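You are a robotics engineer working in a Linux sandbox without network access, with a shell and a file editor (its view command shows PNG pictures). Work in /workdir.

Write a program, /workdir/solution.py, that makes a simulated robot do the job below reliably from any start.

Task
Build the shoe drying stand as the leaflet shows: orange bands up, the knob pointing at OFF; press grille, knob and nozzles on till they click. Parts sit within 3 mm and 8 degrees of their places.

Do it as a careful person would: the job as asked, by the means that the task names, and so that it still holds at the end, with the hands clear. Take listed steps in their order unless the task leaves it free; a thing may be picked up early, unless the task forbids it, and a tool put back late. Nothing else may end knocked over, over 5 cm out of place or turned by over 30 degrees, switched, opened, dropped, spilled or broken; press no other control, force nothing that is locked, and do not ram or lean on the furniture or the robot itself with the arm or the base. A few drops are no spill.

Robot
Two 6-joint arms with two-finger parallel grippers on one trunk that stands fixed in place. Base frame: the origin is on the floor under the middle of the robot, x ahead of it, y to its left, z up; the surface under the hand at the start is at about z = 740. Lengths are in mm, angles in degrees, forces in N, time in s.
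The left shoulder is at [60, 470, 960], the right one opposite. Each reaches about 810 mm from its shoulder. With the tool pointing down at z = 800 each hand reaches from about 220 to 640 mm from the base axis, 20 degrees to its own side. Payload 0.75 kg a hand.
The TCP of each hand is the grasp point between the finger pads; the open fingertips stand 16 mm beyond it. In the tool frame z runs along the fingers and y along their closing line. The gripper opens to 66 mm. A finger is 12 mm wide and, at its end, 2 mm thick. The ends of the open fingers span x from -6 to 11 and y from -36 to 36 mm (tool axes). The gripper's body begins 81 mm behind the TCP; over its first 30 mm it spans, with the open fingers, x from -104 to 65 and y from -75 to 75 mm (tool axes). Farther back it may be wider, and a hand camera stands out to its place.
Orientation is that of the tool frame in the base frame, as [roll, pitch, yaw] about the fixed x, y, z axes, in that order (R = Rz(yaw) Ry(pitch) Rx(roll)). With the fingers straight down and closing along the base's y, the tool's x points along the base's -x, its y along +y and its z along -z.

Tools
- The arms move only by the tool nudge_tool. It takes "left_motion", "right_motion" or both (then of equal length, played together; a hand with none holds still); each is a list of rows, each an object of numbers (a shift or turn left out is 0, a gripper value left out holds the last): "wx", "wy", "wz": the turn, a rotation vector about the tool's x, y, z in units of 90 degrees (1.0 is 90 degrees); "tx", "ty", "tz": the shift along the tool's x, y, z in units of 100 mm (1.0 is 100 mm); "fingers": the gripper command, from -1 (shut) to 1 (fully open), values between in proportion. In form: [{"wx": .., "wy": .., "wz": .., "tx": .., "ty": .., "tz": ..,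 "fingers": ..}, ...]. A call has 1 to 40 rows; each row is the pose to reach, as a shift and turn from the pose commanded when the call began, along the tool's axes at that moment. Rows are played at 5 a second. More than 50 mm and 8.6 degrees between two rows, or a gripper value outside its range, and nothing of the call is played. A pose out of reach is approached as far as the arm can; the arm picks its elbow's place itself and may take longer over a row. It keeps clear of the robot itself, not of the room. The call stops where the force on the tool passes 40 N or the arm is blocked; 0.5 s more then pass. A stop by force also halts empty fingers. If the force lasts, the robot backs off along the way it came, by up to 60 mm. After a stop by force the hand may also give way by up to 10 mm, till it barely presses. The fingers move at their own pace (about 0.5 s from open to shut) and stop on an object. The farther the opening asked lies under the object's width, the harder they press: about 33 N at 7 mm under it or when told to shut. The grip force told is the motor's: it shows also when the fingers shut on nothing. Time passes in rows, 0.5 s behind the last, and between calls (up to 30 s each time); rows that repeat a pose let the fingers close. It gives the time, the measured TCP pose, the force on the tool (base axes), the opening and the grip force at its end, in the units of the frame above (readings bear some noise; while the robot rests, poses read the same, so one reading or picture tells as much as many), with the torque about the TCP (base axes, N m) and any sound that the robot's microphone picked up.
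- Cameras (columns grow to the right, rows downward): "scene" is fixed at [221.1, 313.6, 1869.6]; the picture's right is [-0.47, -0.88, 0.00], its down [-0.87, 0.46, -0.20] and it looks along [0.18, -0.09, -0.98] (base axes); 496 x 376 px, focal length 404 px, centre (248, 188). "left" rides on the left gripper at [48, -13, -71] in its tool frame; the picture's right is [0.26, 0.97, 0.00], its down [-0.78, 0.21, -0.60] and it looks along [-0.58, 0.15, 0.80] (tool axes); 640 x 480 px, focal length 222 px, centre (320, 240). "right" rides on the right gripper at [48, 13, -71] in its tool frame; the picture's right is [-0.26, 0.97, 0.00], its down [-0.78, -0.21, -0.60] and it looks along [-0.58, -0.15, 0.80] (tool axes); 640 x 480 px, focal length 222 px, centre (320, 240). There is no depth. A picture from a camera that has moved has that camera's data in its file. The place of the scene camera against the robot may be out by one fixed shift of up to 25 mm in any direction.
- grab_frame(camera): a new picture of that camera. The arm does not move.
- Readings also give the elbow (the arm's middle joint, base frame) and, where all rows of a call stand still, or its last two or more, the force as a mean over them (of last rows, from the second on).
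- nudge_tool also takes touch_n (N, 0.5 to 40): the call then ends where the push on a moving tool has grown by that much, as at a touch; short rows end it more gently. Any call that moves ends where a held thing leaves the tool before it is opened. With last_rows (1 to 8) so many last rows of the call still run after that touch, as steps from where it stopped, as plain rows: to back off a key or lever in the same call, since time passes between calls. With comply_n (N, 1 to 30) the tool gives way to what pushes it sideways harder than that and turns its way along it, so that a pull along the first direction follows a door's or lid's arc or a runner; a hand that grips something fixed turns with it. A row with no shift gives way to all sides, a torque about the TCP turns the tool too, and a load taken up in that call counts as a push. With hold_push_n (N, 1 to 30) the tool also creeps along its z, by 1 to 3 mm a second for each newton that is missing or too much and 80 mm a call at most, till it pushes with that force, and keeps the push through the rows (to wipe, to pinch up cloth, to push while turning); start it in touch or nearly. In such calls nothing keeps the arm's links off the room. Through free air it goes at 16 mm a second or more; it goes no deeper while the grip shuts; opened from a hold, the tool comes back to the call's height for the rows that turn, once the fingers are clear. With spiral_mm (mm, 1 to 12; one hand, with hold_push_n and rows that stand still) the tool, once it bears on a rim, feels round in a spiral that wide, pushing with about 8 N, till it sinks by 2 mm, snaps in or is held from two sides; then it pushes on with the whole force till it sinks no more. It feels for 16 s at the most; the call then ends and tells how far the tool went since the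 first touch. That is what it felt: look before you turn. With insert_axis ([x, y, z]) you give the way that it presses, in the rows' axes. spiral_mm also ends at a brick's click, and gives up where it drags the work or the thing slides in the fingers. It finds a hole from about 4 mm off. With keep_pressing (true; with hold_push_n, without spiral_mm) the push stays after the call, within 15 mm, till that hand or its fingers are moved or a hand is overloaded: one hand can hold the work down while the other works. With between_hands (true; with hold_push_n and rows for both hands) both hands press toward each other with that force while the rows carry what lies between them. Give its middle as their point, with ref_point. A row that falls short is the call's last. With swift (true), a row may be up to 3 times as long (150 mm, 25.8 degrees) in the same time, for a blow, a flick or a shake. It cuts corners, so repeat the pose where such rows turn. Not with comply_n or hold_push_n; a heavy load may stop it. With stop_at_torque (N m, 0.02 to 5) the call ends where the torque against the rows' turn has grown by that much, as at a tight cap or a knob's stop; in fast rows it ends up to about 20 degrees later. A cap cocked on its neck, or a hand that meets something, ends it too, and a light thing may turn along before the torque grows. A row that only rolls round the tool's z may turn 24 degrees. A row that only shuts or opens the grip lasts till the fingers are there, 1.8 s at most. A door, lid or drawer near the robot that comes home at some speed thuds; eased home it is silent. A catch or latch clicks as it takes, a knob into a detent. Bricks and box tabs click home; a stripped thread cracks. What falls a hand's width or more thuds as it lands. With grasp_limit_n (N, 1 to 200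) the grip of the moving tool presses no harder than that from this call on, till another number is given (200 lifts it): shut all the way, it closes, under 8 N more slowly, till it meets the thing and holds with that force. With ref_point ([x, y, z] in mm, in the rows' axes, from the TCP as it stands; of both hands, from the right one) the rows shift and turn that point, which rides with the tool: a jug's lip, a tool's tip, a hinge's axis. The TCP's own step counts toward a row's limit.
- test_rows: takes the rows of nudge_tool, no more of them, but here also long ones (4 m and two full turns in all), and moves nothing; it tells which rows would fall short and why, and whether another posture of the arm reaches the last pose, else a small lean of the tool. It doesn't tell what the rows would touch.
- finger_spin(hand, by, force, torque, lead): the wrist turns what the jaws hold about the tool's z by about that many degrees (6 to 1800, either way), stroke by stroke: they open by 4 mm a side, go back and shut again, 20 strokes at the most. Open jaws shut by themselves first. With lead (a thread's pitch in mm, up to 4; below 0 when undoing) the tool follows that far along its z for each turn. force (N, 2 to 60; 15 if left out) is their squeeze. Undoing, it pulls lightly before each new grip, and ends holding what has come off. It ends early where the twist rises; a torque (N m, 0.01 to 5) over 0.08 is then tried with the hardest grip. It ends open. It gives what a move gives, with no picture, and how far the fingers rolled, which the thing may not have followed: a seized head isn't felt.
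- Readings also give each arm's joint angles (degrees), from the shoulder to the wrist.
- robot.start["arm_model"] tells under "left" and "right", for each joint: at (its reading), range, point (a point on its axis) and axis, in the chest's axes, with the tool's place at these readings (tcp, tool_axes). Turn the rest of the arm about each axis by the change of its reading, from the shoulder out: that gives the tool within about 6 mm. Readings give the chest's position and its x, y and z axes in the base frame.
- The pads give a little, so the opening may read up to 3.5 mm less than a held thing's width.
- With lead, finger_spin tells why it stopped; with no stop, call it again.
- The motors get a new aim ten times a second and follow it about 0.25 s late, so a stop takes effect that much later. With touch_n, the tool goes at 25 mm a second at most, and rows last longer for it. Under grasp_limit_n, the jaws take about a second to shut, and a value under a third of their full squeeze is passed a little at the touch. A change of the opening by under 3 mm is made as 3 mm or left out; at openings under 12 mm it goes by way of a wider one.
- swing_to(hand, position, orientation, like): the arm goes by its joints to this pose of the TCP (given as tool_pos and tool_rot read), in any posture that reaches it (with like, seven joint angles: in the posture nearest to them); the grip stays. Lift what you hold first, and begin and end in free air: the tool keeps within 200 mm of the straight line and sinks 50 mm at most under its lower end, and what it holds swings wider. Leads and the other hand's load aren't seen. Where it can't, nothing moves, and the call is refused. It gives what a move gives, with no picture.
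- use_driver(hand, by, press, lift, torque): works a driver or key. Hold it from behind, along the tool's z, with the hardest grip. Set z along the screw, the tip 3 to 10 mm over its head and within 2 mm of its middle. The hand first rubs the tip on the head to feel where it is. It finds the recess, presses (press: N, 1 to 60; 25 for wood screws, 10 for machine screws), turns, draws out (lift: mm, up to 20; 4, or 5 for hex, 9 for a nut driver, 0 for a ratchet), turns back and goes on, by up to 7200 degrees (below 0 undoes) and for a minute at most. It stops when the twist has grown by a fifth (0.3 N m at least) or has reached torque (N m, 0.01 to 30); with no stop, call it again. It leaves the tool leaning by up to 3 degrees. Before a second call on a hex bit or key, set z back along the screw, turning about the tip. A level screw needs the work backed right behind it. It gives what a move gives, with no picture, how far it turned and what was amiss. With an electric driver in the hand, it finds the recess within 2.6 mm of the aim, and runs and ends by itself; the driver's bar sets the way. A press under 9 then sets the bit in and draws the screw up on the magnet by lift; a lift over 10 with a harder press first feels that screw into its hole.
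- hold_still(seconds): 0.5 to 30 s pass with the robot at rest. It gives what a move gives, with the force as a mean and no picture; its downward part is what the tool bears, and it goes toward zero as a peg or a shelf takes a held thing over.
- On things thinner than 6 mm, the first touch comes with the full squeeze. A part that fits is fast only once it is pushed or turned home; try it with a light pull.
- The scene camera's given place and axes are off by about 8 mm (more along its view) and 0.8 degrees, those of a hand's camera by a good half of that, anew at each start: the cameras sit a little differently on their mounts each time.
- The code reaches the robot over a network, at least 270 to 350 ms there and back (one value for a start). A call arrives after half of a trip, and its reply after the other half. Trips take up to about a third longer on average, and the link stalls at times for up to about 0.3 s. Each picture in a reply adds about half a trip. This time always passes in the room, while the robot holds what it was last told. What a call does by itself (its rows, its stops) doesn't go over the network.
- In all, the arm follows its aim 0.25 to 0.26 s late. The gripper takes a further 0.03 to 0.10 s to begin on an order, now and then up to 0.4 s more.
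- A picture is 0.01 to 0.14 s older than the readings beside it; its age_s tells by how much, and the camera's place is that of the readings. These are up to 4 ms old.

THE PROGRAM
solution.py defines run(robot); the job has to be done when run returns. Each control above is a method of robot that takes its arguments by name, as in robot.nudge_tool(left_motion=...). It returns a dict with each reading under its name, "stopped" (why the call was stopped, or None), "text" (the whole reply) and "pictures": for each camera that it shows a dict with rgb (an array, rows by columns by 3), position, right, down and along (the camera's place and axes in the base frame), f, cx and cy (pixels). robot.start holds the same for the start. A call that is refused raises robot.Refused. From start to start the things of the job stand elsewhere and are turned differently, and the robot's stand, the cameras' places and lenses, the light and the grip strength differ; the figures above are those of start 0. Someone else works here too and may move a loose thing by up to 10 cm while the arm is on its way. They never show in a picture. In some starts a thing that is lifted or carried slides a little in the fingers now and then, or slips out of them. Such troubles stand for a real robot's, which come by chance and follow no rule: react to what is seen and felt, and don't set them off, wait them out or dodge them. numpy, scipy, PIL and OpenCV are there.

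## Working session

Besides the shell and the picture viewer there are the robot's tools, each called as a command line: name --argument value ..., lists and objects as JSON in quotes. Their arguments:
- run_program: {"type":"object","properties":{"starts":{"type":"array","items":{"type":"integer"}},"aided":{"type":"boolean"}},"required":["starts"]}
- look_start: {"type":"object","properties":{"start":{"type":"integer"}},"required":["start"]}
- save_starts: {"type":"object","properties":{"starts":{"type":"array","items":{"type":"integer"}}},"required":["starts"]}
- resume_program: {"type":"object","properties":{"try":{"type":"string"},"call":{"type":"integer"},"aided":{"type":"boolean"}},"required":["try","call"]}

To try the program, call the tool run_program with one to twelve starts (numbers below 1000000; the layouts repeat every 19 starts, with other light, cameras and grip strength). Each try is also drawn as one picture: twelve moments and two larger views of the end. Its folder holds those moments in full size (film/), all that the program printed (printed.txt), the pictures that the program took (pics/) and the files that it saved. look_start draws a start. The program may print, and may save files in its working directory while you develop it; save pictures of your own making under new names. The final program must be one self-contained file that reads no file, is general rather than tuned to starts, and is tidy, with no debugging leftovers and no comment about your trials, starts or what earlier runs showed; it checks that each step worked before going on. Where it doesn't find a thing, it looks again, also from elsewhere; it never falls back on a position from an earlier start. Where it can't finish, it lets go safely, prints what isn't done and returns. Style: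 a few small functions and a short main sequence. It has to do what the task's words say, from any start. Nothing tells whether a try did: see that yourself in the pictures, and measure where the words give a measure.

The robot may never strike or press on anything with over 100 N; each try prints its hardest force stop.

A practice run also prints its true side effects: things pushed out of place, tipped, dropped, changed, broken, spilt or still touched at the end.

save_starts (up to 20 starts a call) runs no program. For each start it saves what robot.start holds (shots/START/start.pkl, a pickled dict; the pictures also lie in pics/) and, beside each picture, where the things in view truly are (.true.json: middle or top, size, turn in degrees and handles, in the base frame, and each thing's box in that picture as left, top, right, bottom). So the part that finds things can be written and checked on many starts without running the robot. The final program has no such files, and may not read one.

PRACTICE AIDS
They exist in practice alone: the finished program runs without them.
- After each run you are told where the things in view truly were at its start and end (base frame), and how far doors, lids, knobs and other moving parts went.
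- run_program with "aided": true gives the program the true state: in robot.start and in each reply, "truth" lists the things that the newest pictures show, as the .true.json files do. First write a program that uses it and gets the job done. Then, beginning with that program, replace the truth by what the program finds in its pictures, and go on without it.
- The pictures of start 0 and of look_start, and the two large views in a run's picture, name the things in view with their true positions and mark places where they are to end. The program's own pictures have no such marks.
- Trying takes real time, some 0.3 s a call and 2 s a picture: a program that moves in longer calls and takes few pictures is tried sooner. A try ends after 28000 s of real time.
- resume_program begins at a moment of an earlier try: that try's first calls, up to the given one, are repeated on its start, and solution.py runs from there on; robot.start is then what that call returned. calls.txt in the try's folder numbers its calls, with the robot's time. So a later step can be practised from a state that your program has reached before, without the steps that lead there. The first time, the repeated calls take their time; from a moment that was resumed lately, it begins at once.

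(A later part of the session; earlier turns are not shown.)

```bash
cd /workdir && cat src/e_reach.py src/f_hand.py src/g_plan.py
```

```text
# ---------------------------------------------------------------- reach and clearance

HAND_BOXES = (((-22, 22), (-75, 75), (-95, -72)), ((43, 65), (-23, 23), (-88, -68)),
              ((-38, 15), (-20, 20), (-135, -95)), ((-112, -62), (-22, 22), (-135, -95)))
BODY = Thing(ROBOT, pose(UP * TABLE))


@lru_cache
def hand_points(gap):
    """Points all over the hand in the tool frame, and the radius of a ball round each."""
    sections = np.array([[np.interp(z, [row[4] for row in FINGER[::-1]], column[::-1]) for column in zip(*FINGER)]
                         for z in (16, 10, 3, -6, -16, -27, -38, -50, -62)])
    points = [(x, side * (gap / 2 + y), z) for x0, x1, y0, y1, z in sections
              for x in (x0, (x0 + x1) / 2, x1) for y in (y0, y1) for side in (-1, 1)]
    for box in HAND_BOXES:
        points += product(*(np.linspace(low, high, 2 + (high - low) // 24) for low, high in box))
    return np.array(points + [(0, 0, -150), (0, 0, -180), (0, 0, -215)]), np.r_[np.zeros(len(points)), 38, 38, 42]


def clearance(points, radii, things, floor=0):
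    """For each set of balls, its distance from the things, the robot's body and the table (plus floor), up to 40 mm."""
    room = np.minimum(points[..., 2] - TABLE + floor - radii, 40)
    radii = np.broadcast_to(radii, room.shape)
    for thing in (BODY, *things):
        near = points[..., 0] < 260 if thing is BODY else ((points - thing.middle) ** 2).sum(-1) < (thing.kind.size + radii + 30) ** 2
        if near.any():
            room[near] = np.minimum(room[near], thing.distance(points[near]) - radii[near])
    return room.min(-1)


def hand_clearance(tools, gap, things, floor=0, load=None):
    """The clearance of the hand at each pose; load holds the points of a carried part in the tool frame."""
    points, radii = hand_points(round(gap))
    if load is not None:
        points, radii = np.r_[points, load], np.r_[radii, np.zeros(len(load))]
    return clearance(points @ tools[:, :3, :3].transpose(0, 2, 1) + tools[:, None, :3, 3], radii, things, floor)


def strain(joints):
    """A cost of postures that grows toward the joints' limits and singular points, and is infinite there."""
    heading, lift, elbow, roll, bend, twist = np.moveaxis(joints, -1, 0)
    margins = np.array([(elbow - 24) / 35, (160 - elbow) / 25, (lift + 60) / 25, (70 - lift) / 14, (110 - abs(heading)) / 20,
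                        (130 - abs(roll)) / 60, (bend - 7) / 30, (122 - bend) / 15, (168 - abs(twist)) / 40])
    return np.where((margins > 0).all(0), 3 * (np.maximum(1 - margins, 0) ** 2).sum(0), np.inf)


def raised(model, tool, height):
    """The tool lifted to the height, and drawn toward the shoulder as far as the reach asks for."""
    inward = (model.shoulder[:3, 3] - tool[:3, 3]) * (1, 1, 0)
    tools = np.array([shifted(tool, UP * max(0, height - tool[2, 3]) + inward * share) for share in np.arange(0, 0.5, 0.02)])
    return tools[np.isfinite(strain(model.joints_for(tools))).argmax()]


def between(start, end, shift=10, turn=10):
    """Poses along the straight way from start to end, no farther apart than the shift and the turn."""
    step = np.r_[turn_of(end @ inverse(start)), end[:3, 3] - start[:3, 3]]
    count = 2 + int(max(np.linalg.norm(step[:3]) / turn, np.linalg.norm(step[3:]) / shift))
    return np.array([nudged(start, step * share) for share in np.linspace(0, 1, count)])


def straight(model, start, end):
    return model.joints_for(between(start, end))


def route(model, start, end, gap, things, load=None):
    """Joint angles along the lowest clear way: straight up, across and straight down."""
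    best = -np.inf, None
    for height in range(int(max(start[2, 3], end[2, 3])), 1200, 25):
        rise, fall = straight(model, start, raised(model, start, height)), straight(model, raised(model, end, height), end)
        if np.isnan(np.r_[rise, fall]).any():
            continue
        path = np.r_[rise, np.linspace(rise[-1], fall[0], 3 + int(abs(fall[0] - rise[-1]).max() / 2))[1:-1], fall]
        frames = np.array([model.frames(joints) for joints in path])
        tools, forearms = frames[:, -1], np.linspace(frames[:, 2, :3, 3], frames[:, 4, :3, 3], 7, axis=1)
        room = np.minimum(hand_clearance(tools, gap, things, 10, load), clearance(forearms, 40, things))
        needed = np.minimum.reduce([np.full(len(path), 22), *(
            room[i] - 3 + 0.3 * np.linalg.norm((tools - tools[i])[:, :2].reshape(-1, 8) * (60, 60, 60, 1, 60, 60, 60, 1), axis=1)
            for i in (0, -1))])
        best = max(best, ((room - needed).min(), path), key=lambda pair: pair[0])
        if best[0] >= 0:
            break
    if best[0] < -12:
        raise Trouble("no clear way")
    return best[1]

# ---------------------------------------------------------------- moving an arm

OPEN = 66
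STIFFNESS = np.array([1.2, 5.9, 5.0, 1.0, 1.3, 0.3])  # N m for a degree
REST = {"left": shifted(pointing(35, 0), (320, 660, 1060)), "right": shifted(pointing(0, 0), (330, -470, 1060))}


def numbers(values):
    return [float(value) for value in values]


def row_for(step, **more):
    """The row of nudge_tool for a step in the tool frame."""
    return dict(zip(("wx", "wy", "wz", "tx", "ty", "tz"), numbers([*turn_of(step) / 90, *step[:3, 3] / 100])), **more)


def gripper_value(gap):
    return float(np.clip(gap / 33 - 1, -1, 1))


class Arm:
    """One arm. Its soft joints are commanded ahead of their goals by their sag and their friction."""

    def __init__(self, robot, side):
        self.robot, self.side, self.model = robot, side, ArmModel(robot.start, side)
        self.reply, self.command, self.slack = robot.start, None, np.zeros(6)
        self.held, self.grip, self.snaps, self.stopped, self.failures = None, None, 0, False, []

    @property
    def joints(self):
        return solve_joints(self.model.shoulder, tool_reading(self.reply, self.side))

    @property
    def tool(self):
        return self.model.frames(self.joints)[-1]

    @property
    def gap(self):
        return self.reply[self.side + "_finger_gap"]

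    def pinches(self, kind):
        return abs(self.gap + 2.2 - 2 * kind.radius) < 3.5

    def call(self, control, **arguments):
        try:
            reply = control(**arguments)
        except self.robot.Refused as refusal:
            raise Trouble(f"the robot refused: {refusal}")
        self.snaps += "snap" in reply["text"]
        return reply

    def look(self):
        return View(self.call(self.robot.grab_frame, camera=self.side)["pictures"][self.side], self.model, self.gap)

    def nudge(self, rows):
        self.reply = self.call(self.robot.nudge_tool, **{self.side + "_motion": rows})
        if why := self.reply["stopped"] or "out of reach" in self.reply["text"] and "out of reach":
            self.command, self.stopped = tool_reading(self.reply, self.side), True
            raise Trouble(f"the {self.side} arm was stopped: {why}")

    def swing(self, tool):
        """Goes by the joints to a pose as the readings give it, so that the command is known; for free air only."""
        turn = Rotation.from_matrix(tool[:3, :3]).as_euler("xyz", degrees=True)
        self.reply = self.call(self.robot.swing_to, hand=self.side, position=numbers(tool[:3, 3]), orientation=numbers(turn))
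        self.command, self.slack, self.stopped = tool, np.zeros(6), False

    def servo(self, joints):
        """The sag and the friction of each joint in this posture, in degrees."""
        _, _, elbow, _, wrist, _, tool = (frame[:3, 3] - self.model.shoulder[:3, 3] for frame in chain(self.model.shoulder, joints))
        outward = spin(joints[0])[:3, 0]
        load = (0.96 * elbow + 0.9 * wrist + 0.5 * tool) @ outward * 0.0098
        return np.array([0, 0.1 - 0.15 * load, -0.45, 0, 0, 0]), np.array([0.15, 0.5 + 0.03 * load, 0.33, 0.15, 0.15, 0.15])

    def play(self, aims, **more):
        """Commands these joint angles, one row each."""
        ends = [self.command, *(chain(self.model.shoulder, joints)[-1] for joints in aims)]
        tools = [tool for leg in zip(ends, ends[1:]) for tool in between(*leg, 48, 8.3)[1:]]
        for first in range(0, len(tools), 40):
            self.nudge([row_for(inverse(self.command) @ tool, **more) for tool in tools[first:first + 40]])
            self.command = tools[first:first + 40][-1]

    def follow(self, path, speed=1.0, **more):
        """Moves along a path of joint angles, easing in and out."""
        tools = np.array([chain(self.model.shoulder, joints)[-1] for joints in path])
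        lengths = [max(math.dist(a[:3, 3], b[:3, 3]) / 32, np.linalg.norm(turn_of(inverse(a) @ b)) / 6.5) / speed + 1e-6
                   for a, b in zip(tools, tools[1:])]
        ends = np.r_[0, np.cumsum(np.maximum(lengths, abs(np.diff(path, axis=0)).max(1) / 9))]
        steps = [0.5]
        while sum(steps) < ends[-1]:
            count = len(steps) + 1
            steps = [min(1, 0.3 * (i + 1), 0.2 * (count - i)) for i in range(count)]
        goals = np.array([np.interp(np.r_[0, np.cumsum(steps)] * ends[-1] / sum(steps), ends, column) for column in path.T]).T
        aims = []
        for before, goal in zip(goals, goals[1:]):
            sag, friction = self.servo(goal)
            self.slack = np.clip(self.slack + np.clip((goal - before) / 0.08, -1.2, 1.2), -1, 1)
            aims.append(goal + sag + self.slack * friction)
        self.play(aims, **more)

    def glide(self, *tools, speed=0.5, **more):
        """Moves straight from pose to pose."""
        path = np.concatenate([straight(self.model, *leg) for leg in zip((self.tool, *tools), tools)])
        if np.isnan(path).any():
            raise Trouble("out of reach")
        self.follow(path, speed, **more)

    def home_in(self, tool, tolerance, tries):
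        """Corrects what the joints fell short or ran over."""
        goal = self.model.joints_for(tool)
        for _ in range(tries):
            if math.dist(tool[:3, 3], self.tool[:3, 3]) < tolerance:
                break
            short = goal - self.joints
            short *= abs(short) > (0.04, 0.06, 0.08, 0.25, 0.2, 0.5)
            slack = np.where(short, np.sign(short), self.slack)
            aim = solve_joints(self.model.shoulder, self.command) + short + 0.85 * (slack - self.slack) * self.servo(goal)[1]
            self.slack = slack
            self.play([aim, aim])

    def press(self, force):
        """Pushes straight down with this force and lets up again."""
        joints, (sag, friction) = self.joints, self.servo(self.joints)
        *frames, tool = self.model.frames(joints)
        levers = np.array([np.cross(tool[:3, 3] - frame[:3, 3], frame[:3, :3] @ axis)[2] / 1000
                           for frame, axis in zip(frames, JOINT_AXES)])
        push = force * levers / STIFFNESS + friction * np.clip(levers / 0.1, -1, 1)
        self.play([joints + sag + share * push for share in (0.3, 0.5, 0.7, 0.85, 1, 1, 1, 1)])
        self.play([self.joints + sag + share * push for share in (0.6, 0.3, 0)])
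        self.slack = np.zeros(6)

    def set_fingers(self, gap):
        self.nudge([{"fingers": gripper_value(gap)}])

# ---------------------------------------------------------------- planning a move

LEANS, ROLLS, TURNS = (0, 12, 21, *range(27, 66, 6), *range(72, 145, 9), 160, 180), (0, 180), range(0, 360, 10)
# Where the pads take a part: how high on it, how far the fingertips reach past that point, and at what cost.
HOLDS = {FILTER: ((14, 6, 0), (16, 4, 1.5)), GRILLE: ((15, 9, 0), (19, 5, 1.5)), KNOB: ((12, 7, 0), (15, 4, 1.5)),
         CUP: ((13.5, 8, 0), (14, 4, 1.5)), CEDAR: ((24, 6, 0), (26, 4, 1.5)), SHORT_TUBE: ((62, 15, 0), (78, 7, 1.5)),
         LONG_TUBE: ((100, 15, 0), (122, 7, 1.5)), NOZZLE: ((23, 13, 0), (30, 5, 1.5), (12, 5, 2))}
HOVER = 70


@lru_cache
def grasps(kind):
    """Tool poses in the part's frame, by hold, lean, roll and turn about the part's axis."""
    return np.array([[[[shifted(pointing(turn, lean, roll), UP * height) @ pose((-1.5, 0, depth - 16)) for turn in TURNS]
                       for roll in ROLLS] for lean in LEANS] for height, depth, _ in HOLDS[kind]])


def opening(kind):
    return min(OPEN, 2 * kind.radius + 16)


def hold_costs(arms, kind, where, things=None):
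    """The cost of each grasp of a part at this pose, for each arm; without things, their nearness is left out."""
    tools = where @ grasps(kind)
    usable = (tools[..., 2, 2] < 0.05) & (abs(tools[..., 2, 1]) < 0.7)
    costs = np.full((len(arms), *usable.shape), np.inf)
    for cost, arm in zip(costs, arms):
        low, high = (strain(arm.model.joints_for(pose(UP * lift) @ tools[usable])) for lift in (0, HOVER))
        cost[usable] = np.maximum(low, 0.7 * high)
        for tool in arm.failures:
            cost += 3 * np.exp(-(((tools - tool) * (1.6, 1.6, 1.6, 0.02)) ** 2).sum((-1, -2)))
    costs += 1.5 * (1 + tools[..., 2, 2]) + 15 * tools[..., 2, 1] ** 2 + np.array(HOLDS[kind])[:, 2, None, None, None]
    if things is not None:
        usable = np.isfinite(costs).any(0)
        room = hand_clearance(tools[usable], opening(kind), things, 10)
        costs[:, usable] += np.where(room > 1, 6 * np.maximum(1 - room / 14, 0) ** 2, np.inf)
    return costs


def best_carry(kind, picks, drops):
    """The cheapest pair of grasps that hold the part alike: its cost, and the index of each."""
    costs = picks + (drops if kind is KNOB else drops.min(-1, keepdims=True))
    pick = np.unravel_index(costs.argmin(), costs.shape)
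    return costs[pick], pick, pick if kind is KNOB else (*pick[:-1], drops[pick[:-1]].argmin())


class Move(NamedTuple):
    arm: Arm
    part: Thing
    grasp: np.ndarray
    goal: np.ndarray
    final: bool
    cost: float


def plan(arms, part, seat, things, spots):
    """The next move of a part: onto its seat if one arm can do that well, else to a spot from where one can."""
    kind = part.kind
    picks, seats = hold_costs(arms, kind, part.pose, things), hold_costs(arms, kind, seat, things)
    options = [(*best_carry(kind, picks, seats), seat)]

    def by_way_of(where, obstacles):
        stops = hold_costs(arms, kind, where, obstacles)
        cost, pick, drop = best_carry(kind, picks, stops)
        return cost + best_carry(kind, stops, seats)[0] + 1.5, pick, drop, where

    if options[0][0] > picks.min() + seats.min() + 2:
        shoulders = np.array([arms[costs.reshape(2, -1).min(1).argmin()].model.shoulder[:3, 3] for costs in (picks, seats)])
        room = np.min([thing.distance(spots + 20 * UP) for thing in things], axis=0) - kind.size
        merit = np.minimum(room, 60) - np.maximum(np.linalg.norm(spots[:, None] - shoulders, axis=2).max(1), 520) / 2
        ways = ["lying"] if kind is NOZZLE else ["upright"] if part.pose[2, 2] > 0.9 else ["upright", "lying"]
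        stops = [pose(spots[i], (0, 0, yaw)) @ resting(kind, way) for i in np.argsort(-merit + 1000 * (room < 12))[:14]
                 if room[i] >= 12 for way in ways for yaw in (range(0, 360, 30) if way == "lying" or kind is KNOB else [0])]
        for hope, *_, where in sorted((by_way_of(where, None) for where in stops), key=lambda option: option[0])[:40]:
            if hope > min(option[0] for option in options) - 0.4:
                break
            options.append(by_way_of(where, things))
    cost, pick, drop, where = min(options, key=lambda option: option[0])
    grasp = grasps(kind)[pick[1:]]
    return Move(arms[pick[0]], part, grasp, where @ grasps(kind)[drop[1:]] @ inverse(grasp), where is seat, cost)
```

```bash
cd /workdir && cat src/h_bench.py src/i_work.py; cat dev/head.py dev/full.py
```

```text
# ---------------------------------------------------------------- the table

class Seat(NamedTuple):
    """A part's place on the base: the height of its foot where it first meets the rim, and when it is home."""
    kind: Kind
    place: tuple
    mouth: float
    home: float


TUBES, TUBE_FOOT = (SHORT_TUBE, SHORT_TUBE, LONG_TUBE, LONG_TUBE), DECK + 4
TUBE_TOPS = [(place, TUBE_FOOT + kind.height) for place, kind in zip(SPIGOTS, TUBES)]
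SEATS = [Seat(FILTER, WELL, 54, DECK), Seat(GRILLE, WELL, 54, DECK), Seat(KNOB, SHAFT, 58, DECK + 1),
         *(Seat(CUP, place, SPIGOT_TOP, DECK) for place in SPIGOTS),
         *(Seat(kind, place, SPIGOT_TOP, TUBE_FOOT) for place, kind in zip(SPIGOTS, TUBES)),
         *(Seat(CEDAR, place, top, top - 14.5) for place, top in TUBE_TOPS),
         *(Seat(NOZZLE, place, top, top - 17.5) for place, top in TUBE_TOPS)]
OFF = -90  # the way from the shaft to the word OFF, in the base's own frame
PLAINEST_FIRST = (*COLOURED, LONG_TUBE, NOZZLE, SHORT_TUBE, GRILLE)
# Where each hand looks from: x, y, z, heading, lean and roll.
OUTLOOKS = {"left": ((330, 700, 990, 20, 0, 0), (520, 640, 980, 10, 15, -75), (400, 480, 970, 0, -10, 60),
                     (540, 400, 980, -10, 10, -140), (300, 330, 990, -60, 15, -20), (440, 230, 950, 10, 20, 10),
                     (540, 130, 970, -35, 30, 140), (380, 60, 990, -50, 0, -50), (480, 300, 950, -70, 20, 30)),
            "right": ((300, -290, 990, 20, 0, 0), (520, -230, 980, 25, 15, 70), (400, -90, 970, 45, -10, -70),
                      (530, -70, 980, 40, 25, -140), (290, 30, 990, 65, 15, 70), (440, 80, 970, 55, 35, 10),
                      (490, -20, 950, 20, 30, -30), (380, 20, 970, 80, 20, 150), (450, -150, 950, 70, 20, 30))}


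class Table:
    """What is known of the things on the table."""

    def __init__(self, views):
        self.stand = calibrate(views)
        self.leaflet, self.loose, self.seated = find_leaflet(views, self.stand), [], {}
        for kind in PLAINEST_FIRST:
            self.search(views, kind, ["lying" if kind is NOZZLE else "upright"], [0])
        rim = faces(np.array([thing.middle[:2] for thing in self.things(self.leaflet)]))
        spots = grid((300, 640), (-330, 700), 30, 0).reshape(-1, 3)
        self.spots = spots[(spots[:, :2] @ rim[:, :2].T + rim[:, 2]).max(1) < 25]

    def things(self, *but):
        return [thing for thing in (self.stand, self.leaflet, *self.loose, *self.seated.values()) if thing not in but]

    def parts(self, kind):
        return [part for part in self.loose if part.kind is kind]

    def open_seats(self, kind):
        return [seat for seat in SEATS if seat.kind is kind and seat not in self.seated]

    def missing(self, kind):
        return len(self.open_seats(kind)) - len(self.parts(kind))

    def seat_pose(self, seat, lift=0):
        return self.stand.pose @ pose((*seat.place, seat.home + lift), (0, 0, OFF))

    def off_seat(self, part, seat):
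        """How far a part is from sitting home: aside and up in mm, and turned in degrees."""
        local = inverse(self.seat_pose(seat)) @ part.pose
        x, y, z = carry(local, part.kind.middle) - part.kind.middle
        return math.hypot(x, y), z, np.linalg.norm(turn_of(local)) if part.kind is KNOB else angle(local[:3, 2], UP)

    def on_seat(self, part, seat):
        aside, up, turn = self.off_seat(part, seat)
        return aside < 5 and up < seat.mouth - seat.home - 3 and turn < 15

    def search(self, views, kind, ways, floors):
        if self.missing(kind):
            known = self.things()
            found = [(score - 0.05 * ways.index(way), part) for way in ways for floor in floors
                     for score, part in candidates(views, kind, way, known, floor)]
            self.loose += choose_best(found, self.missing(kind), known)
            note("search", kind.name, [round(s, 2) for s, _ in sorted(found, key=lambda p: -p[0])[:6]], self.missing(kind))

    def find_on_seat(self, views, seat):
        """Counts a part as there if the views show it on this seat, whether it is home or not."""
        parts = [Thing(seat.kind, self.seat_pose(seat, lift)) for lift in np.arange(0, seat.mouth - seat.home + 3, 4)]
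        for part in parts:
            part.put(part.pose, (2, 2, 5, 2, 2, 2))
            fit(views, [part], (4, 3, 2), self.things())
        scores = [support(views, part, self.things()) - 0.01 * i for i, part in enumerate(parts)]
        note("on seat", np.array(scores), np.array(self.off_seat(parts[np.argmax(scores)], seat)))
        if max(scores) > FOUND:
            self.loose.append(parts[np.argmax(scores)])

    def refit_stand(self, views, seat, reaches=(8, 6, 4, 2)):
        """Fits the base, with all that sits on it, to the views; what is at the seat counts threefold."""
        parts = [part for part in (self.stand, *self.seated.values()) if part.kind is not NOZZLE]
        patches = [(carry(inverse(self.stand.pose) @ part.pose, points), colour) for part in parts for points, colour in part.kind.patches]
        patches += 2 * [patch for patch in patches if math.dist(patch[0].mean(0)[:2], seat.place) < 10]
        whole = Thing(Kind("stand", patches, [BOX]), self.stand.pose)
        whole.put(whole.pose, np.multiply((0, 0, 0.7, 2, 2, 0), (reaches[0] / 8) ** 2), self.stand.pose @ pose((*seat.place, 0)))
        fit(views, [whole], reaches, self.things())
        self.stand.put(whole.pose)
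        for seat, part in self.seated.items():
            part.put(self.seat_pose(seat))
        note("stand", whole.error[2:5], support(views, whole, self.things()))

    def take_stock(self, views, seat):
        """Keeps the loose parts that are still where they were, and searches for the others."""
        self.refit_stand(views, seat, (15, 10, 6, 4, 2))
        self.loose = [part for part in self.loose if support(nearest(views, part.middle, 5), part, self.things()) > FOUND - 0.1]
        if self.missing(seat.kind) and not any(self.on_seat(part, seat) for part in self.parts(seat.kind)):
            self.find_on_seat(nearest(views, self.seat_pose(seat)[:3, 3], 6), seat)
        for kind in PLAINEST_FIRST:
            self.search(views, kind, ["upright", "lying", "upside down"], [0, DECK])

# ---------------------------------------------------------------- the work

# How a part is led in: its tilt, how far it starts toward the side that is tilted down, and its height over the mouth.
HOOKS = {FILTER: (8, -4, 0), GRILLE: (12, 5, 0.5), KNOB: (20, 5.5, -2), CUP: (10, 4, -0.5), SHORT_TUBE: (10, 4, -0.5),
         LONG_TUBE: (10, 4, -0.5), CEDAR: (10, -3.5, -0.5), NOZZLE: (13, 5, 0)}
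ASIDES = (0, 0, 1.3, -1.3, 2.4, -2.4, 0)
# The parts that click, and how far over home they begin to resist.
SNUG = {GRILLE: 1.5, KNOB: 1, NOZZLE: 6}


class Builder:
    """What the arms do on the table."""

    def __init__(self, robot):
        self.arms, self.table, self.rounds, self.origin = [Arm(robot, side) for side in REST], None, 0, None
        self.pushes_due = {seat: 3 * (seat.kind in SNUG) for seat in SEATS}

    def obstacles(self, arm):
        return self.table.things(arm.held) if self.table else []

    def travel(self, arm, tool, **more):
        load = carry(arm.grip, arm.held.kind.corners) if arm.held else None
        arm.follow(route(arm.model, arm.tool, tool, arm.gap if arm.held else OPEN, self.obstacles(arm), load), **more)

    def rest(self, arm):
        if math.dist(arm.tool[:3, 3], REST[arm.side][:3, 3]) > 80:
            self.travel(arm, REST[arm.side])

    def look_around(self):
        """Takes pictures of the whole table, from other places in each round."""
        views, aside = [], carry(spin(140 * self.rounds), np.array([35 * (self.rounds > 0), 0, 0]))
        self.rounds += 1
        for arm, other in (self.arms, self.arms[::-1]):
            self.rest(other)
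            for *place, heading, lean, roll in OUTLOOKS[arm.side]:
                tools = np.array([shifted(pointing(heading, lean, roll), place + aside + UP * lift) for lift in range(0, 160, 20)])
                with suppress(Trouble):
                    self.travel(arm, tools[np.argmax(hand_clearance(tools, OPEN, self.obstacles(arm)) > 30)], fingers=1.0)
                    views.append(arm.look())
        return views

    def survey(self):
        for arm in self.arms[::-1]:
            arm.swing(REST[arm.side])
        self.table = Table(self.look_around())

    def choose(self, seat):
        """The part for a seat: one that is on it already, else the one that leaves the shortest ways."""
        table = self.table
        if table.missing(seat.kind):
            table.take_stock(self.look_around(), seat)
        parts = table.parts(seat.kind)
        if not parts:
            raise Trouble(f"no {seat.kind.name} is in sight")
        ways = [[math.dist(table.seat_pose(other)[:2, 3], part.middle[:2]) ** 2 for part in parts] for other in table.open_seats(seat.kind)]
        return next((part for part in parts if table.on_seat(part, seat)), parts[linear_sum_assignment(ways)[1][0]])

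    def next_move(self, part, seat):
        table = self.table
        move = plan(self.arms, part, table.seat_pose(seat, 8), table.things(part), table.spots)
        note("=====", part.kind.name, move.arm.side, move.final, move.cost, angle(-(part.pose @ move.grasp)[:3, 2], UP), angle(-(move.goal @ move.grasp)[:3, 2], UP))
        if not np.isfinite(move.cost):
            raise Trouble(f"no grasp of the {part.kind.name} leads to its place")
        move.arm.failures += [part.pose @ move.grasp, move.goal @ move.grasp]
        return move

    def lose(self, part, why):
        self.table.loose.remove(part)
        raise Trouble(f"the {part.kind.name} {why}")

    def pick(self, move):
        arm, part, kind = move.arm, move.part, move.part.kind
        self.rest(self.arms[arm is self.arms[0]])
        self.travel(arm, shifted(part.pose @ move.grasp, UP * HOVER), fingers=gripper_value(opening(kind)))
        for height in (25, 0):
            view, turns = arm.look(), kind is KNOB or abs(part.pose[2, 2]) < 0.9
            part.put(part.pose, (0, 0, 10 * turns, 5, 5, 0))
            fit([view], [part], (6, 4, 2), self.table.things())
            note("refit", part.error[2:5], support([view], part, self.table.things()))
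            if support([view], part, self.table.things()) < 0.2 or np.linalg.norm(part.error[2:5]) > 10:
                self.lose(part, "is not where it was")
            arm.glide(shifted(part.pose @ move.grasp, UP * height), speed=0.3 + height / 100)
            arm.home_in(shifted(part.pose @ move.grasp, UP * height), 1.7 + height / 15, 3)
        miss = (arm.tool - part.pose @ move.grasp)[:3, 3]
        arm.set_fingers(0)
        note("closed", miss, arm.gap)
        if not arm.pinches(kind):
            self.lose(part, "was missed by the fingers")
        grip = inverse(arm.tool) @ part.pose
        arm.held, arm.grip, self.origin = part, shifted(grip, (0, -carry(grip, kind.middle)[1], 0)), part.pose

    def measure_grip(self, arm):
        """Finds how the part sits between the fingers, also if it has slid; gives the picture."""
        view, part, things = arm.look(), arm.held, self.obstacles(arm)
        if not arm.pinches(part.kind):
            raise Trouble(f"the {part.kind.name} has slipped")
        best = -1, arm.grip
        for slide, pivot in product((0, -6, 6), (0, -12, 12, -25, 25)):
            part.put(shifted(arm.tool @ pose(turn=(0, pivot, 0)) @ arm.grip, UP * slide),
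                     (1.5, 5, 1.5 + 3 * (part.kind is KNOB), 3, 1.5, 3), arm.tool)
            fit([view], [part], (10, 7, 5, 3, 2), things)
            score = support([view], part, things) - 0.06 * bool(slide or pivot)
            best = max(best, (score, inverse(arm.tool) @ part.pose), key=lambda pair: pair[0])
            if score > 0.55:
                break
        change = best[1] @ inverse(arm.grip)
        note("in hand", turn_of(change), change[:3, 3], best[0], slide, pivot)
        arm.grip = best[1]
        part.put(arm.tool @ arm.grip)
        return view

    def let_go(self, arm):
        """Opens the fingers round the part, rises and gives a picture of it."""
        kind, arm.held = arm.held.kind, None
        arm.set_fingers(opening(kind))
        self.travel(arm, shifted(arm.tool, UP * HOVER))
        return arm.look()

    def put_down(self, arm, where):
        part = arm.held
        self.travel(arm, shifted(where @ inverse(arm.grip), UP * 30))
        self.measure_grip(arm)
        arm.glide(shifted(where @ inverse(arm.grip), -UP), speed=0.25)
        part.put(shifted(where, (arm.tool @ arm.grip - where)[:3, 3] * (1, 1, 0)))
        view = self.let_go(arm)
        fit([view], [part], (8, 5, 3, 2), self.table.things())
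        note("rests", part.error[2:5], support([view], part, self.table.things()))

    def hook_pose(self, arm, seat, turn, way, height, share=1.0, back=1.0, aside=0.0):
        """The tool's pose that holds the part at a height over the mouth, with shares of its hook's tilt and start."""
        (tilt, start, _), across = HOOKS[seat.kind], np.cross(UP, way)
        foot = self.table.seat_pose(seat, seat.mouth - seat.home + height) @ turn
        return nudged(foot, np.r_[share * tilt * across, back * start * way + aside * across]) @ inverse(arm.grip)

    def tilt_way(self, arm, seat, turn):
        """The way to tilt the part: toward or from the shoulder, where the arm is stiff, if there is room for that."""
        inward, swings = (arm.model.shoulder - self.table.seat_pose(seat))[:3, 3] * (1, 1, 0), np.arange(-180, 180, 20)
        ways = [carry(spin(swing), inward / np.linalg.norm(inward)) for swing in swings]
        tools = np.array([self.hook_pose(arm, seat, turn, way, -3, share) for share in (1, 0) for way in ways])
        room = hand_clearance(tools, arm.gap, self.obstacles(arm)).reshape(2, -1).min(0)
        costs = strain(arm.model.joints_for(tools)).reshape(2, -1).max(0) + np.where(room > -1.5, np.maximum(6 - room, 0), np.inf)
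        best = np.argmin(costs + 4 * np.sin(np.radians(swings)) ** 2)
        note("tilt", swings[best], costs[best], room[best])
        if np.isinf(costs[best]):
            raise Trouble(f"the {seat.kind.name} is held badly")
        return ways[best]

    def lead_in(self, arm, seat, turn):
        """Hooks the tilted part over the rim of its seat and rights it, each time a little aside, till it is in."""
        def foot():  # dev
            d = (arm.tool @ arm.grip - self.table.seat_pose(seat, seat.mouth - seat.home))[:3, 3]  # dev
            return np.array([d @ way, d @ np.cross(UP, way), d[2]]).round(1)  # dev
        dip = HOOKS[seat.kind][2]
        for aside in ASIDES:
            way = self.tilt_way(arm, seat, turn)
            at = partial(self.hook_pose, arm, seat, turn, way, aside=aside)
            self.travel(arm, at(26))
            self.table.refit_stand([self.measure_grip(arm)], seat)
            arm.glide(at(7), speed=0.3)
            a = foot()  # dev
            arm.glide(at(dip + 0.5), at(dip, 1, -0.6), speed=0.1)
            b = foot()  # dev
            arm.glide(at(dip - 2.8, 0.7, -0.5), at(-7, 0, -0.1), speed=0.2)
            note("HOOK", seat.kind.name, aside, a, b, foot(), "IN" if foot()[2] < -3.2 else "FAIL")
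            if (arm.tool @ arm.grip)[2, 3] < TABLE + seat.mouth - 3.2:
                return
            arm.glide(shifted(arm.tool, UP * 14), speed=0.4)
        raise Trouble(f"the {seat.kind.name} does not go in")

    def push_home(self, arm, seat):
        def proud():
            return (arm.tool @ arm.grip)[2, 3] - TABLE - seat.home

        snaps = arm.snaps
        arm.glide(shifted(arm.tool, -UP * max(proud() - SNUG.get(seat.kind, 0), 0)), speed=0.2)
        note("down", proud())
        for force in (16, 22, 27, 32, 32) if seat.kind in SNUG else (5, 10, 16):
            arm.press(force)
            note("pressed", force, arm.snaps > snaps, proud())
            if arm.snaps > snaps if seat.kind in SNUG else proud() < 2:
                return

    def put_on(self, part, seat):
        """Brings a part to its seat, by way of other spots if need be, presses it home and looks at it."""
        for _ in range(6):
            move = self.next_move(part, seat)
            self.pick(move)
            if move.final:
                break
            self.put_down(move.arm, move.goal)
            del move.arm.failures[-2:]
        else:
            raise Trouble(f"the {part.kind.name} cannot be brought to its place")
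        arm, snaps = move.arm, move.arm.snaps
        if not self.table.on_seat(part, seat):
            self.lead_in(arm, seat, inverse(self.table.seat_pose(seat, 8)) @ move.goal)
        self.origin = None
        del arm.failures[-2:]
        with suppress(Trouble):
            self.push_home(arm, seat)
        self.pushes_due[seat] = 0 if arm.snaps > snaps else max(self.pushes_due[seat] - 1, 0)
        part.put(arm.tool @ arm.grip)
        view = self.let_go(arm)
        self.table.loose.remove(part)
        self.table.find_on_seat([view], seat)

    def free_hands(self):
        """After trouble: puts back what is still held, opens the hands and draws them up."""
        for arm in self.arms:
            if arm.held and arm.pinches(arm.held.kind) and self.origin is not None:
                with suppress(Trouble):
                    arm.glide(shifted(arm.tool, UP * 30))
                    self.put_down(arm, self.origin)
            if arm.held:
                self.table.loose.remove(arm.held)
                arm.held = None
            with suppress(Trouble):
                arm.set_fingers(max(arm.gap + 16, 50))
                arm.glide(raised(arm.model, arm.tool, min(arm.tool[2, 3] + 90, 1060)))
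                if arm.stopped:
                    arm.swing(tool_reading(arm.reply, arm.side))

    def mount(self, seat):
        """Goes on till a part is seen home on the seat."""
        table = self.table
        for _ in range(8):
            try:
                part = self.choose(seat)
                aside, up, turn = table.off_seat(part, seat)
                if aside < 3.5 and up < 2.8 and turn < 7 and not self.pushes_due[seat]:
                    table.loose.remove(part)
                    table.seated[seat] = Thing(seat.kind, table.seat_pose(seat))
                    return
                self.put_on(part, seat)
                if any(arm.stopped for arm in self.arms):
                    self.free_hands()
            except Trouble as trouble:
                note("TROUBLE", trouble)
                print(f"Trying again: {trouble}.")
                self.free_hands()
        raise Trouble(f"a {seat.kind.name} could not be fitted")


def run(robot):
    builder, done = Builder(robot), 0
    try:
        builder.survey()
        for seat in SEATS:
            builder.mount(seat)
            done += 1
        print("The stand is built.")
    except Trouble as trouble:
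        print(f"Stopped: {trouble}. Not fitted: {', '.join(seat.kind.name for seat in SEATS[done:])}.")
    for arm in builder.arms:
        with suppress(Trouble):
            builder.rest(arm)

import pickle, glob, time
np.set_printoptions(linewidth=200, suppress=True, precision=2)
ALLK={k.name:k for k in (CUP,CEDAR,FILTER,KNOB,GRILLE,SHORT_TUBE,LONG_TUBE,NOZZLE,STAND,LEAFLET)}
class Recorder:
    def __init__(self, robot):
        self.robot, self.start, self.Refused, self.n = robot, robot.start, robot.Refused, 0; self.t = 0
        self.f = open('rec.pkl', 'wb'); pickle.dump(robot.start, self.f)
    def __getattr__(self, name):
        def call(**kw):
            r = getattr(self.robot, name)(**kw); self.n += 1; self.t = r.get('t') or self.t
            x = ' | '.join(l for l in r['text'].split('\n') if not l.startswith(('left_', 'right_', 'chest', 't:')) and "joints allow" not in l and not l.startswith("stops so far"))
            if x and name != 'grab_frame': note('   >>', x[:300])
            pickle.dump((name, kw, r), self.f); self.f.flush()
            return r
        return call
REC = [None]; LOG = [None]
def note(*a):
    r = REC[0]
    if LOG[0] is None: LOG[0] = open('log.txt', 'w')
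    print(*((r.n, 't%.0f' % r.t) if r else ()), *(('%.2f' % x) if isinstance(x, float) else x for x in a), flush=True, file=LOG[0])
main = run
def run(robot):
    REC[0] = Recorder(robot); main(REC[0])
```

```bash
cd /workdir && cat lib.py | head -150; cat t32.py; cat t29.py; cat t22.py; cat t30.py; cat rep.py
```

```text
import os; os.environ['OMP_NUM_THREADS']='1'; os.environ['OPENBLAS_NUM_THREADS']='1'
import glob,pickle,json,time,sys
open('/workdir/build.py','w').write(''.join(open(f).read() for f in sorted(glob.glob('/workdir/src/*.py'))))
from build import *
from tools import sheet
cv2.setNumThreads(1)
np.set_printoptions(linewidth=220,suppress=True,precision=2)
KINDS={'drip cup':CUP,'short air tube':SHORT_TUBE,'long air tube':LONG_TUBE,'cedar insert':CEDAR,'air filter':FILTER,'air nozzle':NOZZLE,'drying stand base':STAND}
def survey_views(k):
    d=pickle.load(open(glob.glob('/workdir/runs/00[78]_start%d/log.pkl'%k)[0],'rb'))
    rigs={'left':ArmModel(d['start'],'left'),'right':ArmModel(d['start'],'right')}
    return rigs,[View(l['pic'],rigs[l['hand']],66) for l in d['log'][1:]]
def truth(k):
    out={}
    for f in glob.glob('/workdir/shots/%d/pics/000_*.true.json'%k):
        for t in json.load(open(f))['things']:
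            kind=KINDS[t['name']]; c=np.array(t['centre'],float)
            if kind is NOZZLE: P=pose((c[0],c[1],TABLE+20.5),(0,0,t['yaw']))@pose(turn=(0,90,0))@pose(-kind.middle)
            else: P=pose((c[0],c[1],TABLE),(0,0,t['yaw']))
            out[tuple(c)]=Thing(kind,P)
    return list(out.values())
def draw(view,things,s=1.0,edges=False,crop=None):
    im=cv2.resize(np.clip(view.rgb,0,255).astype(np.uint8),None,fx=s,fy=s,interpolation=cv2.INTER_CUBIC)
    pt=lambda U:(((U+.5)*s-.5)*16).astype(np.int32)
    cs=cv2.findContours(view.clear,cv2.RETR_LIST,cv2.CHAIN_APPROX_SIMPLE)[0]
    cv2.polylines(im,[pt(c) for c in cs],True,(255,0,255),1,cv2.LINE_AA,4)
    for t in things:
        if edges:
            S=sight(view,t,2,things)
            if S:
                for u in pt(S.pixels): cv2.circle(im,tuple(map(int,u)),14,(255,0,0),-1,cv2.LINE_AA,4)
        for P,c in t.kind.patches:
            U,z=view.project(carry(t.pose,P))
            if (z>15).sum()>3: cv2.polylines(im,[cv2.convexHull(pt(U[z>15]))],True,(0,255,0),1,cv2.LINE_AA,4)
    if crop: im=im[int(crop[1]*s):int(crop[3]*s),int(crop[0]*s):int(crop[2]*s)]
    return im
ALLK={k.name:k for k in (CUP,CEDAR,FILTER,KNOB,GRILLE,SHORT_TUBE,LONG_TUBE,NOZZLE,STAND,LEAFLET)}
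class FakeRobot:
    def __init__(self,k): self.start=pickle.load(open(f'/workdir/shots/{k}/start.pkl','rb'))
def world(k):
    w=pickle.load(open(f'/workdir/worlds/{k}.pkl','rb')); r=FakeRobot(k); arms=[Arm(r,h) for h in('left','right')]
    for a in arms: a.model.correct(w['cal'][a.side])
    return arms,[Thing(ALLK[n],P) for n,P in w['things']]
def load_rec(path):
    f=open(glob.glob('/workdir/runs/%s*/rec.pkl'%path)[0],'rb'); start=pickle.load(f); calls=[]
    while True:
        try: calls.append(pickle.load(f))
        except Exception: break
    return start,calls
def rec_views(path,k,cal=None):
    """views by call number (1-based) with the world's calibration"""
    start,calls=load_rec(path); arms,T=world(k); models={a.side:a.model for a in arms}; gap={'left':66,'right':66}; V={}
    for i,(n,kw,r) in enumerate(calls,1):
        for h in gap:
            if h+'_finger_gap' in r: gap[h]=r[h+'_finger_gap']
        if n=='grab_frame' and kw['camera']!='scene': h=kw['camera']; V[i]=View(r['pictures'][h],models[h],gap[h])
    return V,T,calls,arms
def zoom(view,point,mm,things=(),px=420,marks=()):
    u,z=view.project(point); r=mm*view.focal/z; s=px/(2*r)
    M=np.array([[s,0,px/2-s*u[0]],[0,s,px/2-s*u[1]]]); im=cv2.warpAffine(np.clip(view.rgb,0,255).astype(np.uint8),M,(px,px),flags=cv2.INTER_CUBIC)
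    pt=lambda U:((U@M[:,:2].T+M[:,2])*16).astype(np.int32)
    for t in things:
        for P,c in t.kind.patches:
            U,z=view.project(carry(t.pose,P))
            if (z>15).sum()>3: cv2.polylines(im,[cv2.convexHull(pt(U[z>15]))],True,(0,255,0),1,cv2.LINE_AA,4)
    for P in marks: cv2.polylines(im,[pt(view.project(P)[0])],True,(0,255,255),1,cv2.LINE_AA,4)
    return im
class Replay:
    """plays back a recorded run to the same program"""
    def __init__(self,path):
        self.start,self.calls=load_rec(path); self.n=0; self.Refused=RuntimeError; self.t=0
    def __getattr__(self,name):
        def call(**kw):
            if name!='grab_frame' and self.calls[self.n][0]=='grab_frame': return self.calls[self.n-1][2]
            while name=='grab_frame' and self.calls[self.n][0]!=name: self.n+=1
            n,k,r=self.calls[self.n]; self.n+=1; self.t=r.get('t',self.t); return r
        return call
import build as _b
_b.note=note=lambda *a: None
def states(run):
    d=pickle.load(open('/tmp/st_%s.pkl'%run,'rb')); start,calls=load_rec(run); M={s:ArmModel(start,s) for s in d['cal']}
    for s in M: M[s].correct(d['cal'][s])
    def view(n,gap=66):
        nm,kw,r=calls[n-1]; return View(r['pictures'][kw['camera']],M[kw['camera']],gap)
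    d['survey']=[view(i+1) for i,c in enumerate(calls[:39]) if c[0]=='grab_frame']; d['view']=view; d['calls']=calls
    return d
from lib import *
D=[]
for k in (24,25,27):
    run='016_start%d'%k; d=states(run)
    for n,name,P,gap,oth in pickle.load(open('/tmp/pk_%s.pkl'%run,'rb')):
        if name=='nozzle' and abs(P[2,2])<.3: D.append((d['view'](n,gap),P))
class T(Thing): any_shade=True
def kinds(prof,slot,w):
    S=np.array([(r,s,z) for r,z in slot for s in(-w,w)])
    return [Kind('n',[(lathe(prof),'white'),*((carry(spin(ph+t),S[i:i+4]),'dark') for t in range(0,360,30) for i in(0,2))],[lathe(prof,corners=16)]) for ph in range(0,30,2)]
prof=np.array([(20.4,0),(20.6,34),(18,44),(14.1,52),(6.5,57),(3,58)]); slot=np.array([(20.8,34.5),(18.4,44),(14.5,52)]); w=1.1
pairs=[([D[i][0],D[i+1][0]],D[i+1][1]) for i in range(0,len(D),2)]; ph=[None]*len(pairs)
for it in range(5):
    K=kinds(prof,slot,w); R=[]; sc=[]
    for i,(vs,P) in enumerate(pairs):
        if it==0:
            best=max(((support(vs,T(k,P@pose((0,0,dz)))),j,dz) for j,k in enumerate(K) for dz in(-3,-1.5,0,1.5,3))); ph[i]=best[1]; P=P@pose((0,0,best[2]))
        t=T(K[ph[i]],P); t.put(P,(5,5,5,3,3,.3)); fit(vs,[t],(4,3,2)); pairs[i]=(vs,t.pose); sc.append(support(vs,t))
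        for v in vs:
            s=sight(v,t,3,())
            m=s.misses(); u,z=v.project(carry(t.pose,s.points)); rad=s.points*(1,1,0); r=np.linalg.norm(rad,axis=1); rad/=r[:,None]
            a=(np.degrees(np.arctan2(rad[:,1],rad[:,0]))-2*ph[i]+15)%30-15; tang=np.cross(UP,rad)*np.sign(a)[:,None]
            J=np.stack([((v.project(carry(t.pose,s.points+d*.1))[0]-u)*s.normals).sum(1)*10 for d in (rad,UP,tang)],1)
            isslot=(r>np.interp(s.points[:,2],prof[:,1],prof[:,0])+.05)&(s.points[:,2]>33)&(s.points[:,2]<53)
            R+=list(np.c_[s.points[:,2],isslot,J,-m])
    R=np.array(R); n=len(prof); A=np.zeros((len(R),2*n+7))
    for j in range(n):
        b=np.interp(R[:,0],prof[:,1],np.eye(n)[j])*(1-R[:,1]); A[:,2*j]=b*R[:,2]; A[:,2*j+1]=b*R[:,3]
    for j in range(3):
        b=np.interp(R[:,0],slot[:,1],np.eye(3)[j])*R[:,1]; A[:,2*n+2*j]=b*R[:,2]; A[:,2*n+2*j+1]=b*R[:,3]
    A[:,-1]=R[:,1]*R[:,4]; x=np.zeros(A.shape[1]); pr=np.full(len(x),30.); pr[1]=1e5
    for _ in range(10):
        ww=1/(1+((A@x-R[:,5])/.6)**2); x=np.linalg.solve((A.T*ww)@A+np.diag(pr),(A.T*ww)@R[:,5])
    prof=prof+x[:2*n].reshape(-1,2); slot=slot+x[2*n:-1].reshape(-1,2); w+=x[-1]
    slot[:,0]=np.maximum(slot[:,0],np.interp(slot[:,1],prof[:,1],prof[:,0])+.15)
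    print(prof.round(1).tolist(),slot.round(1).tolist(),'%.2f'%w,'sup %.2f %.2f'%(np.mean(sc),min(sc)))
K=kinds(prof,slot,w)
cv2.imwrite('/tmp/a.png',np.hstack([zoom(pairs[i][0][1],carry(pairs[i][1],NOZZLE.middle),42,[T(K[ph[i]],pairs[i][1])],px=400) for i in (0,4,9,12)])[...,::-1])
from lib import *
ims=[]
for a in sys.argv[1:]:
    run,n=a.split(':'); d=states(run); o=min(d['out'],key=lambda o:abs(o['n']-int(n))); v=d['view'](o['n'],o['gap'])
    held=Thing(ALLK[o['held'][0]],o['held'][1])
    ims.append(zoom(v,held.middle,45,[held],px=400))
    C=d['calls']; k=max(i+1 for i in range(o['n']-1) if C[i][0]=='grab_frame'); v2=d['view'](k,56)
    ims.append(zoom(v2,carry(v2.camera@inverse(v2.model.lens),np.array([0,0,25.])),55,px=400))
cv2.imwrite('/tmp/a.png',np.vstack([np.hstack(ims[0::2]),np.hstack(ims[1::2])])[...,::-1])
# replay a run and store views (with calibration), stand pose, held pose at each refit
from lib import *
import build as B
run,nmax=sys.argv[1],int(sys.argv[2]); rep=Replay(run)
if run.startswith('015'): exec(open('dev/e6.py').read().split('def run')[0],B.__dict__)
old=B.Table.refit_stand; out=[]
def refit(self,views,seat,*a):
    old(self,views,seat,*a)
    arm=next((x for x in b.arms if x.held),None)
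    if arm: out.append(dict(seat=SEATS.index(seat),n=rep.n,side=arm.side,gap=arm.gap,stand=self.stand.pose,held=(arm.held.kind.name,arm.tool@arm.grip),tool=arm.tool,seated=[(p.kind.name,p.pose) for p in self.seated.values()]))
    if rep.n>nmax: raise KeyboardInterrupt
B.Table.refit_stand=refit
b=B.Builder(rep); b.survey(); P0=b.table.stand.pose; loose=[(p.kind.name,p.pose) for p in b.table.things(b.table.stand)]
try:
    for s in (SEATS[1:3] if run.startswith('015') else SEATS): b.mount(s)
except BaseException as e: print('end',rep.n,repr(e)[:80])
pickle.dump(dict(cal={a.side:a.model.error for a in b.arms},P0=P0,loose=loose,out=out),open('/tmp/st_%s.pkl'%run,'wb'))
# collect pick views of nozzles with poses via replay
from lib import *
import build as B
run=sys.argv[1]; rep=Replay(run); out=[]; oldfit=B.fit
def fit2(views,things,reaches,others=(),models=()):
    oldfit(views,things,reaches,others,models)
    if reaches==(6,4,2) and len(views)==1 and sys._getframe(1).f_code.co_name=='pick': out.append((rep.n,things[0].kind.name,things[0].pose,views[0].gap,[(t.kind.name,t.pose) for t in others if t is not things[0]]))
B.fit=fit2
B.run(rep); pickle.dump(out,open('/tmp/pk_%s.pkl'%run,'wb'))
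import sys,glob,re
# compact report of runs: rep.py 014
for d in sorted(glob.glob('/workdir/runs/%s*'%sys.argv[1])):
    L=open(d+'/log.txt').read().split('\n'); out=''; 
    for l in L:
        w=l.split()
        if len(w)<3: continue
        if w[2]=='=====': 
            i=w.index('left') if 'left' in w else w.index('right'); out+=' %s%s%s'%(w[3][:3],w[i][0].upper(),'' if w[i+1]=='True' else '>')
        elif w[2]=='HOOK': out+='+' if w[-1]=='IN' else 'x'
        elif w[2]=='pressed': out+='!' if w[4]=='True' else '.'
        elif w[2]=='TROUBLE': out+=' [%s: %s]'%(w[0],' '.join(w[3:])[:70])
        elif w[2]=='>>' and 'snap' not in l: out+=' {%s: %s}'%(w[0],' '.join(w[3:])[:60])
        elif w[2]=='search' and int(w[0])>60: out+=' S'
    print(d.split('/')[-1],L[-2].split()[1],out,'||',open(d+'/printed.txt').read().strip().split('\n')[-1][:150])
```

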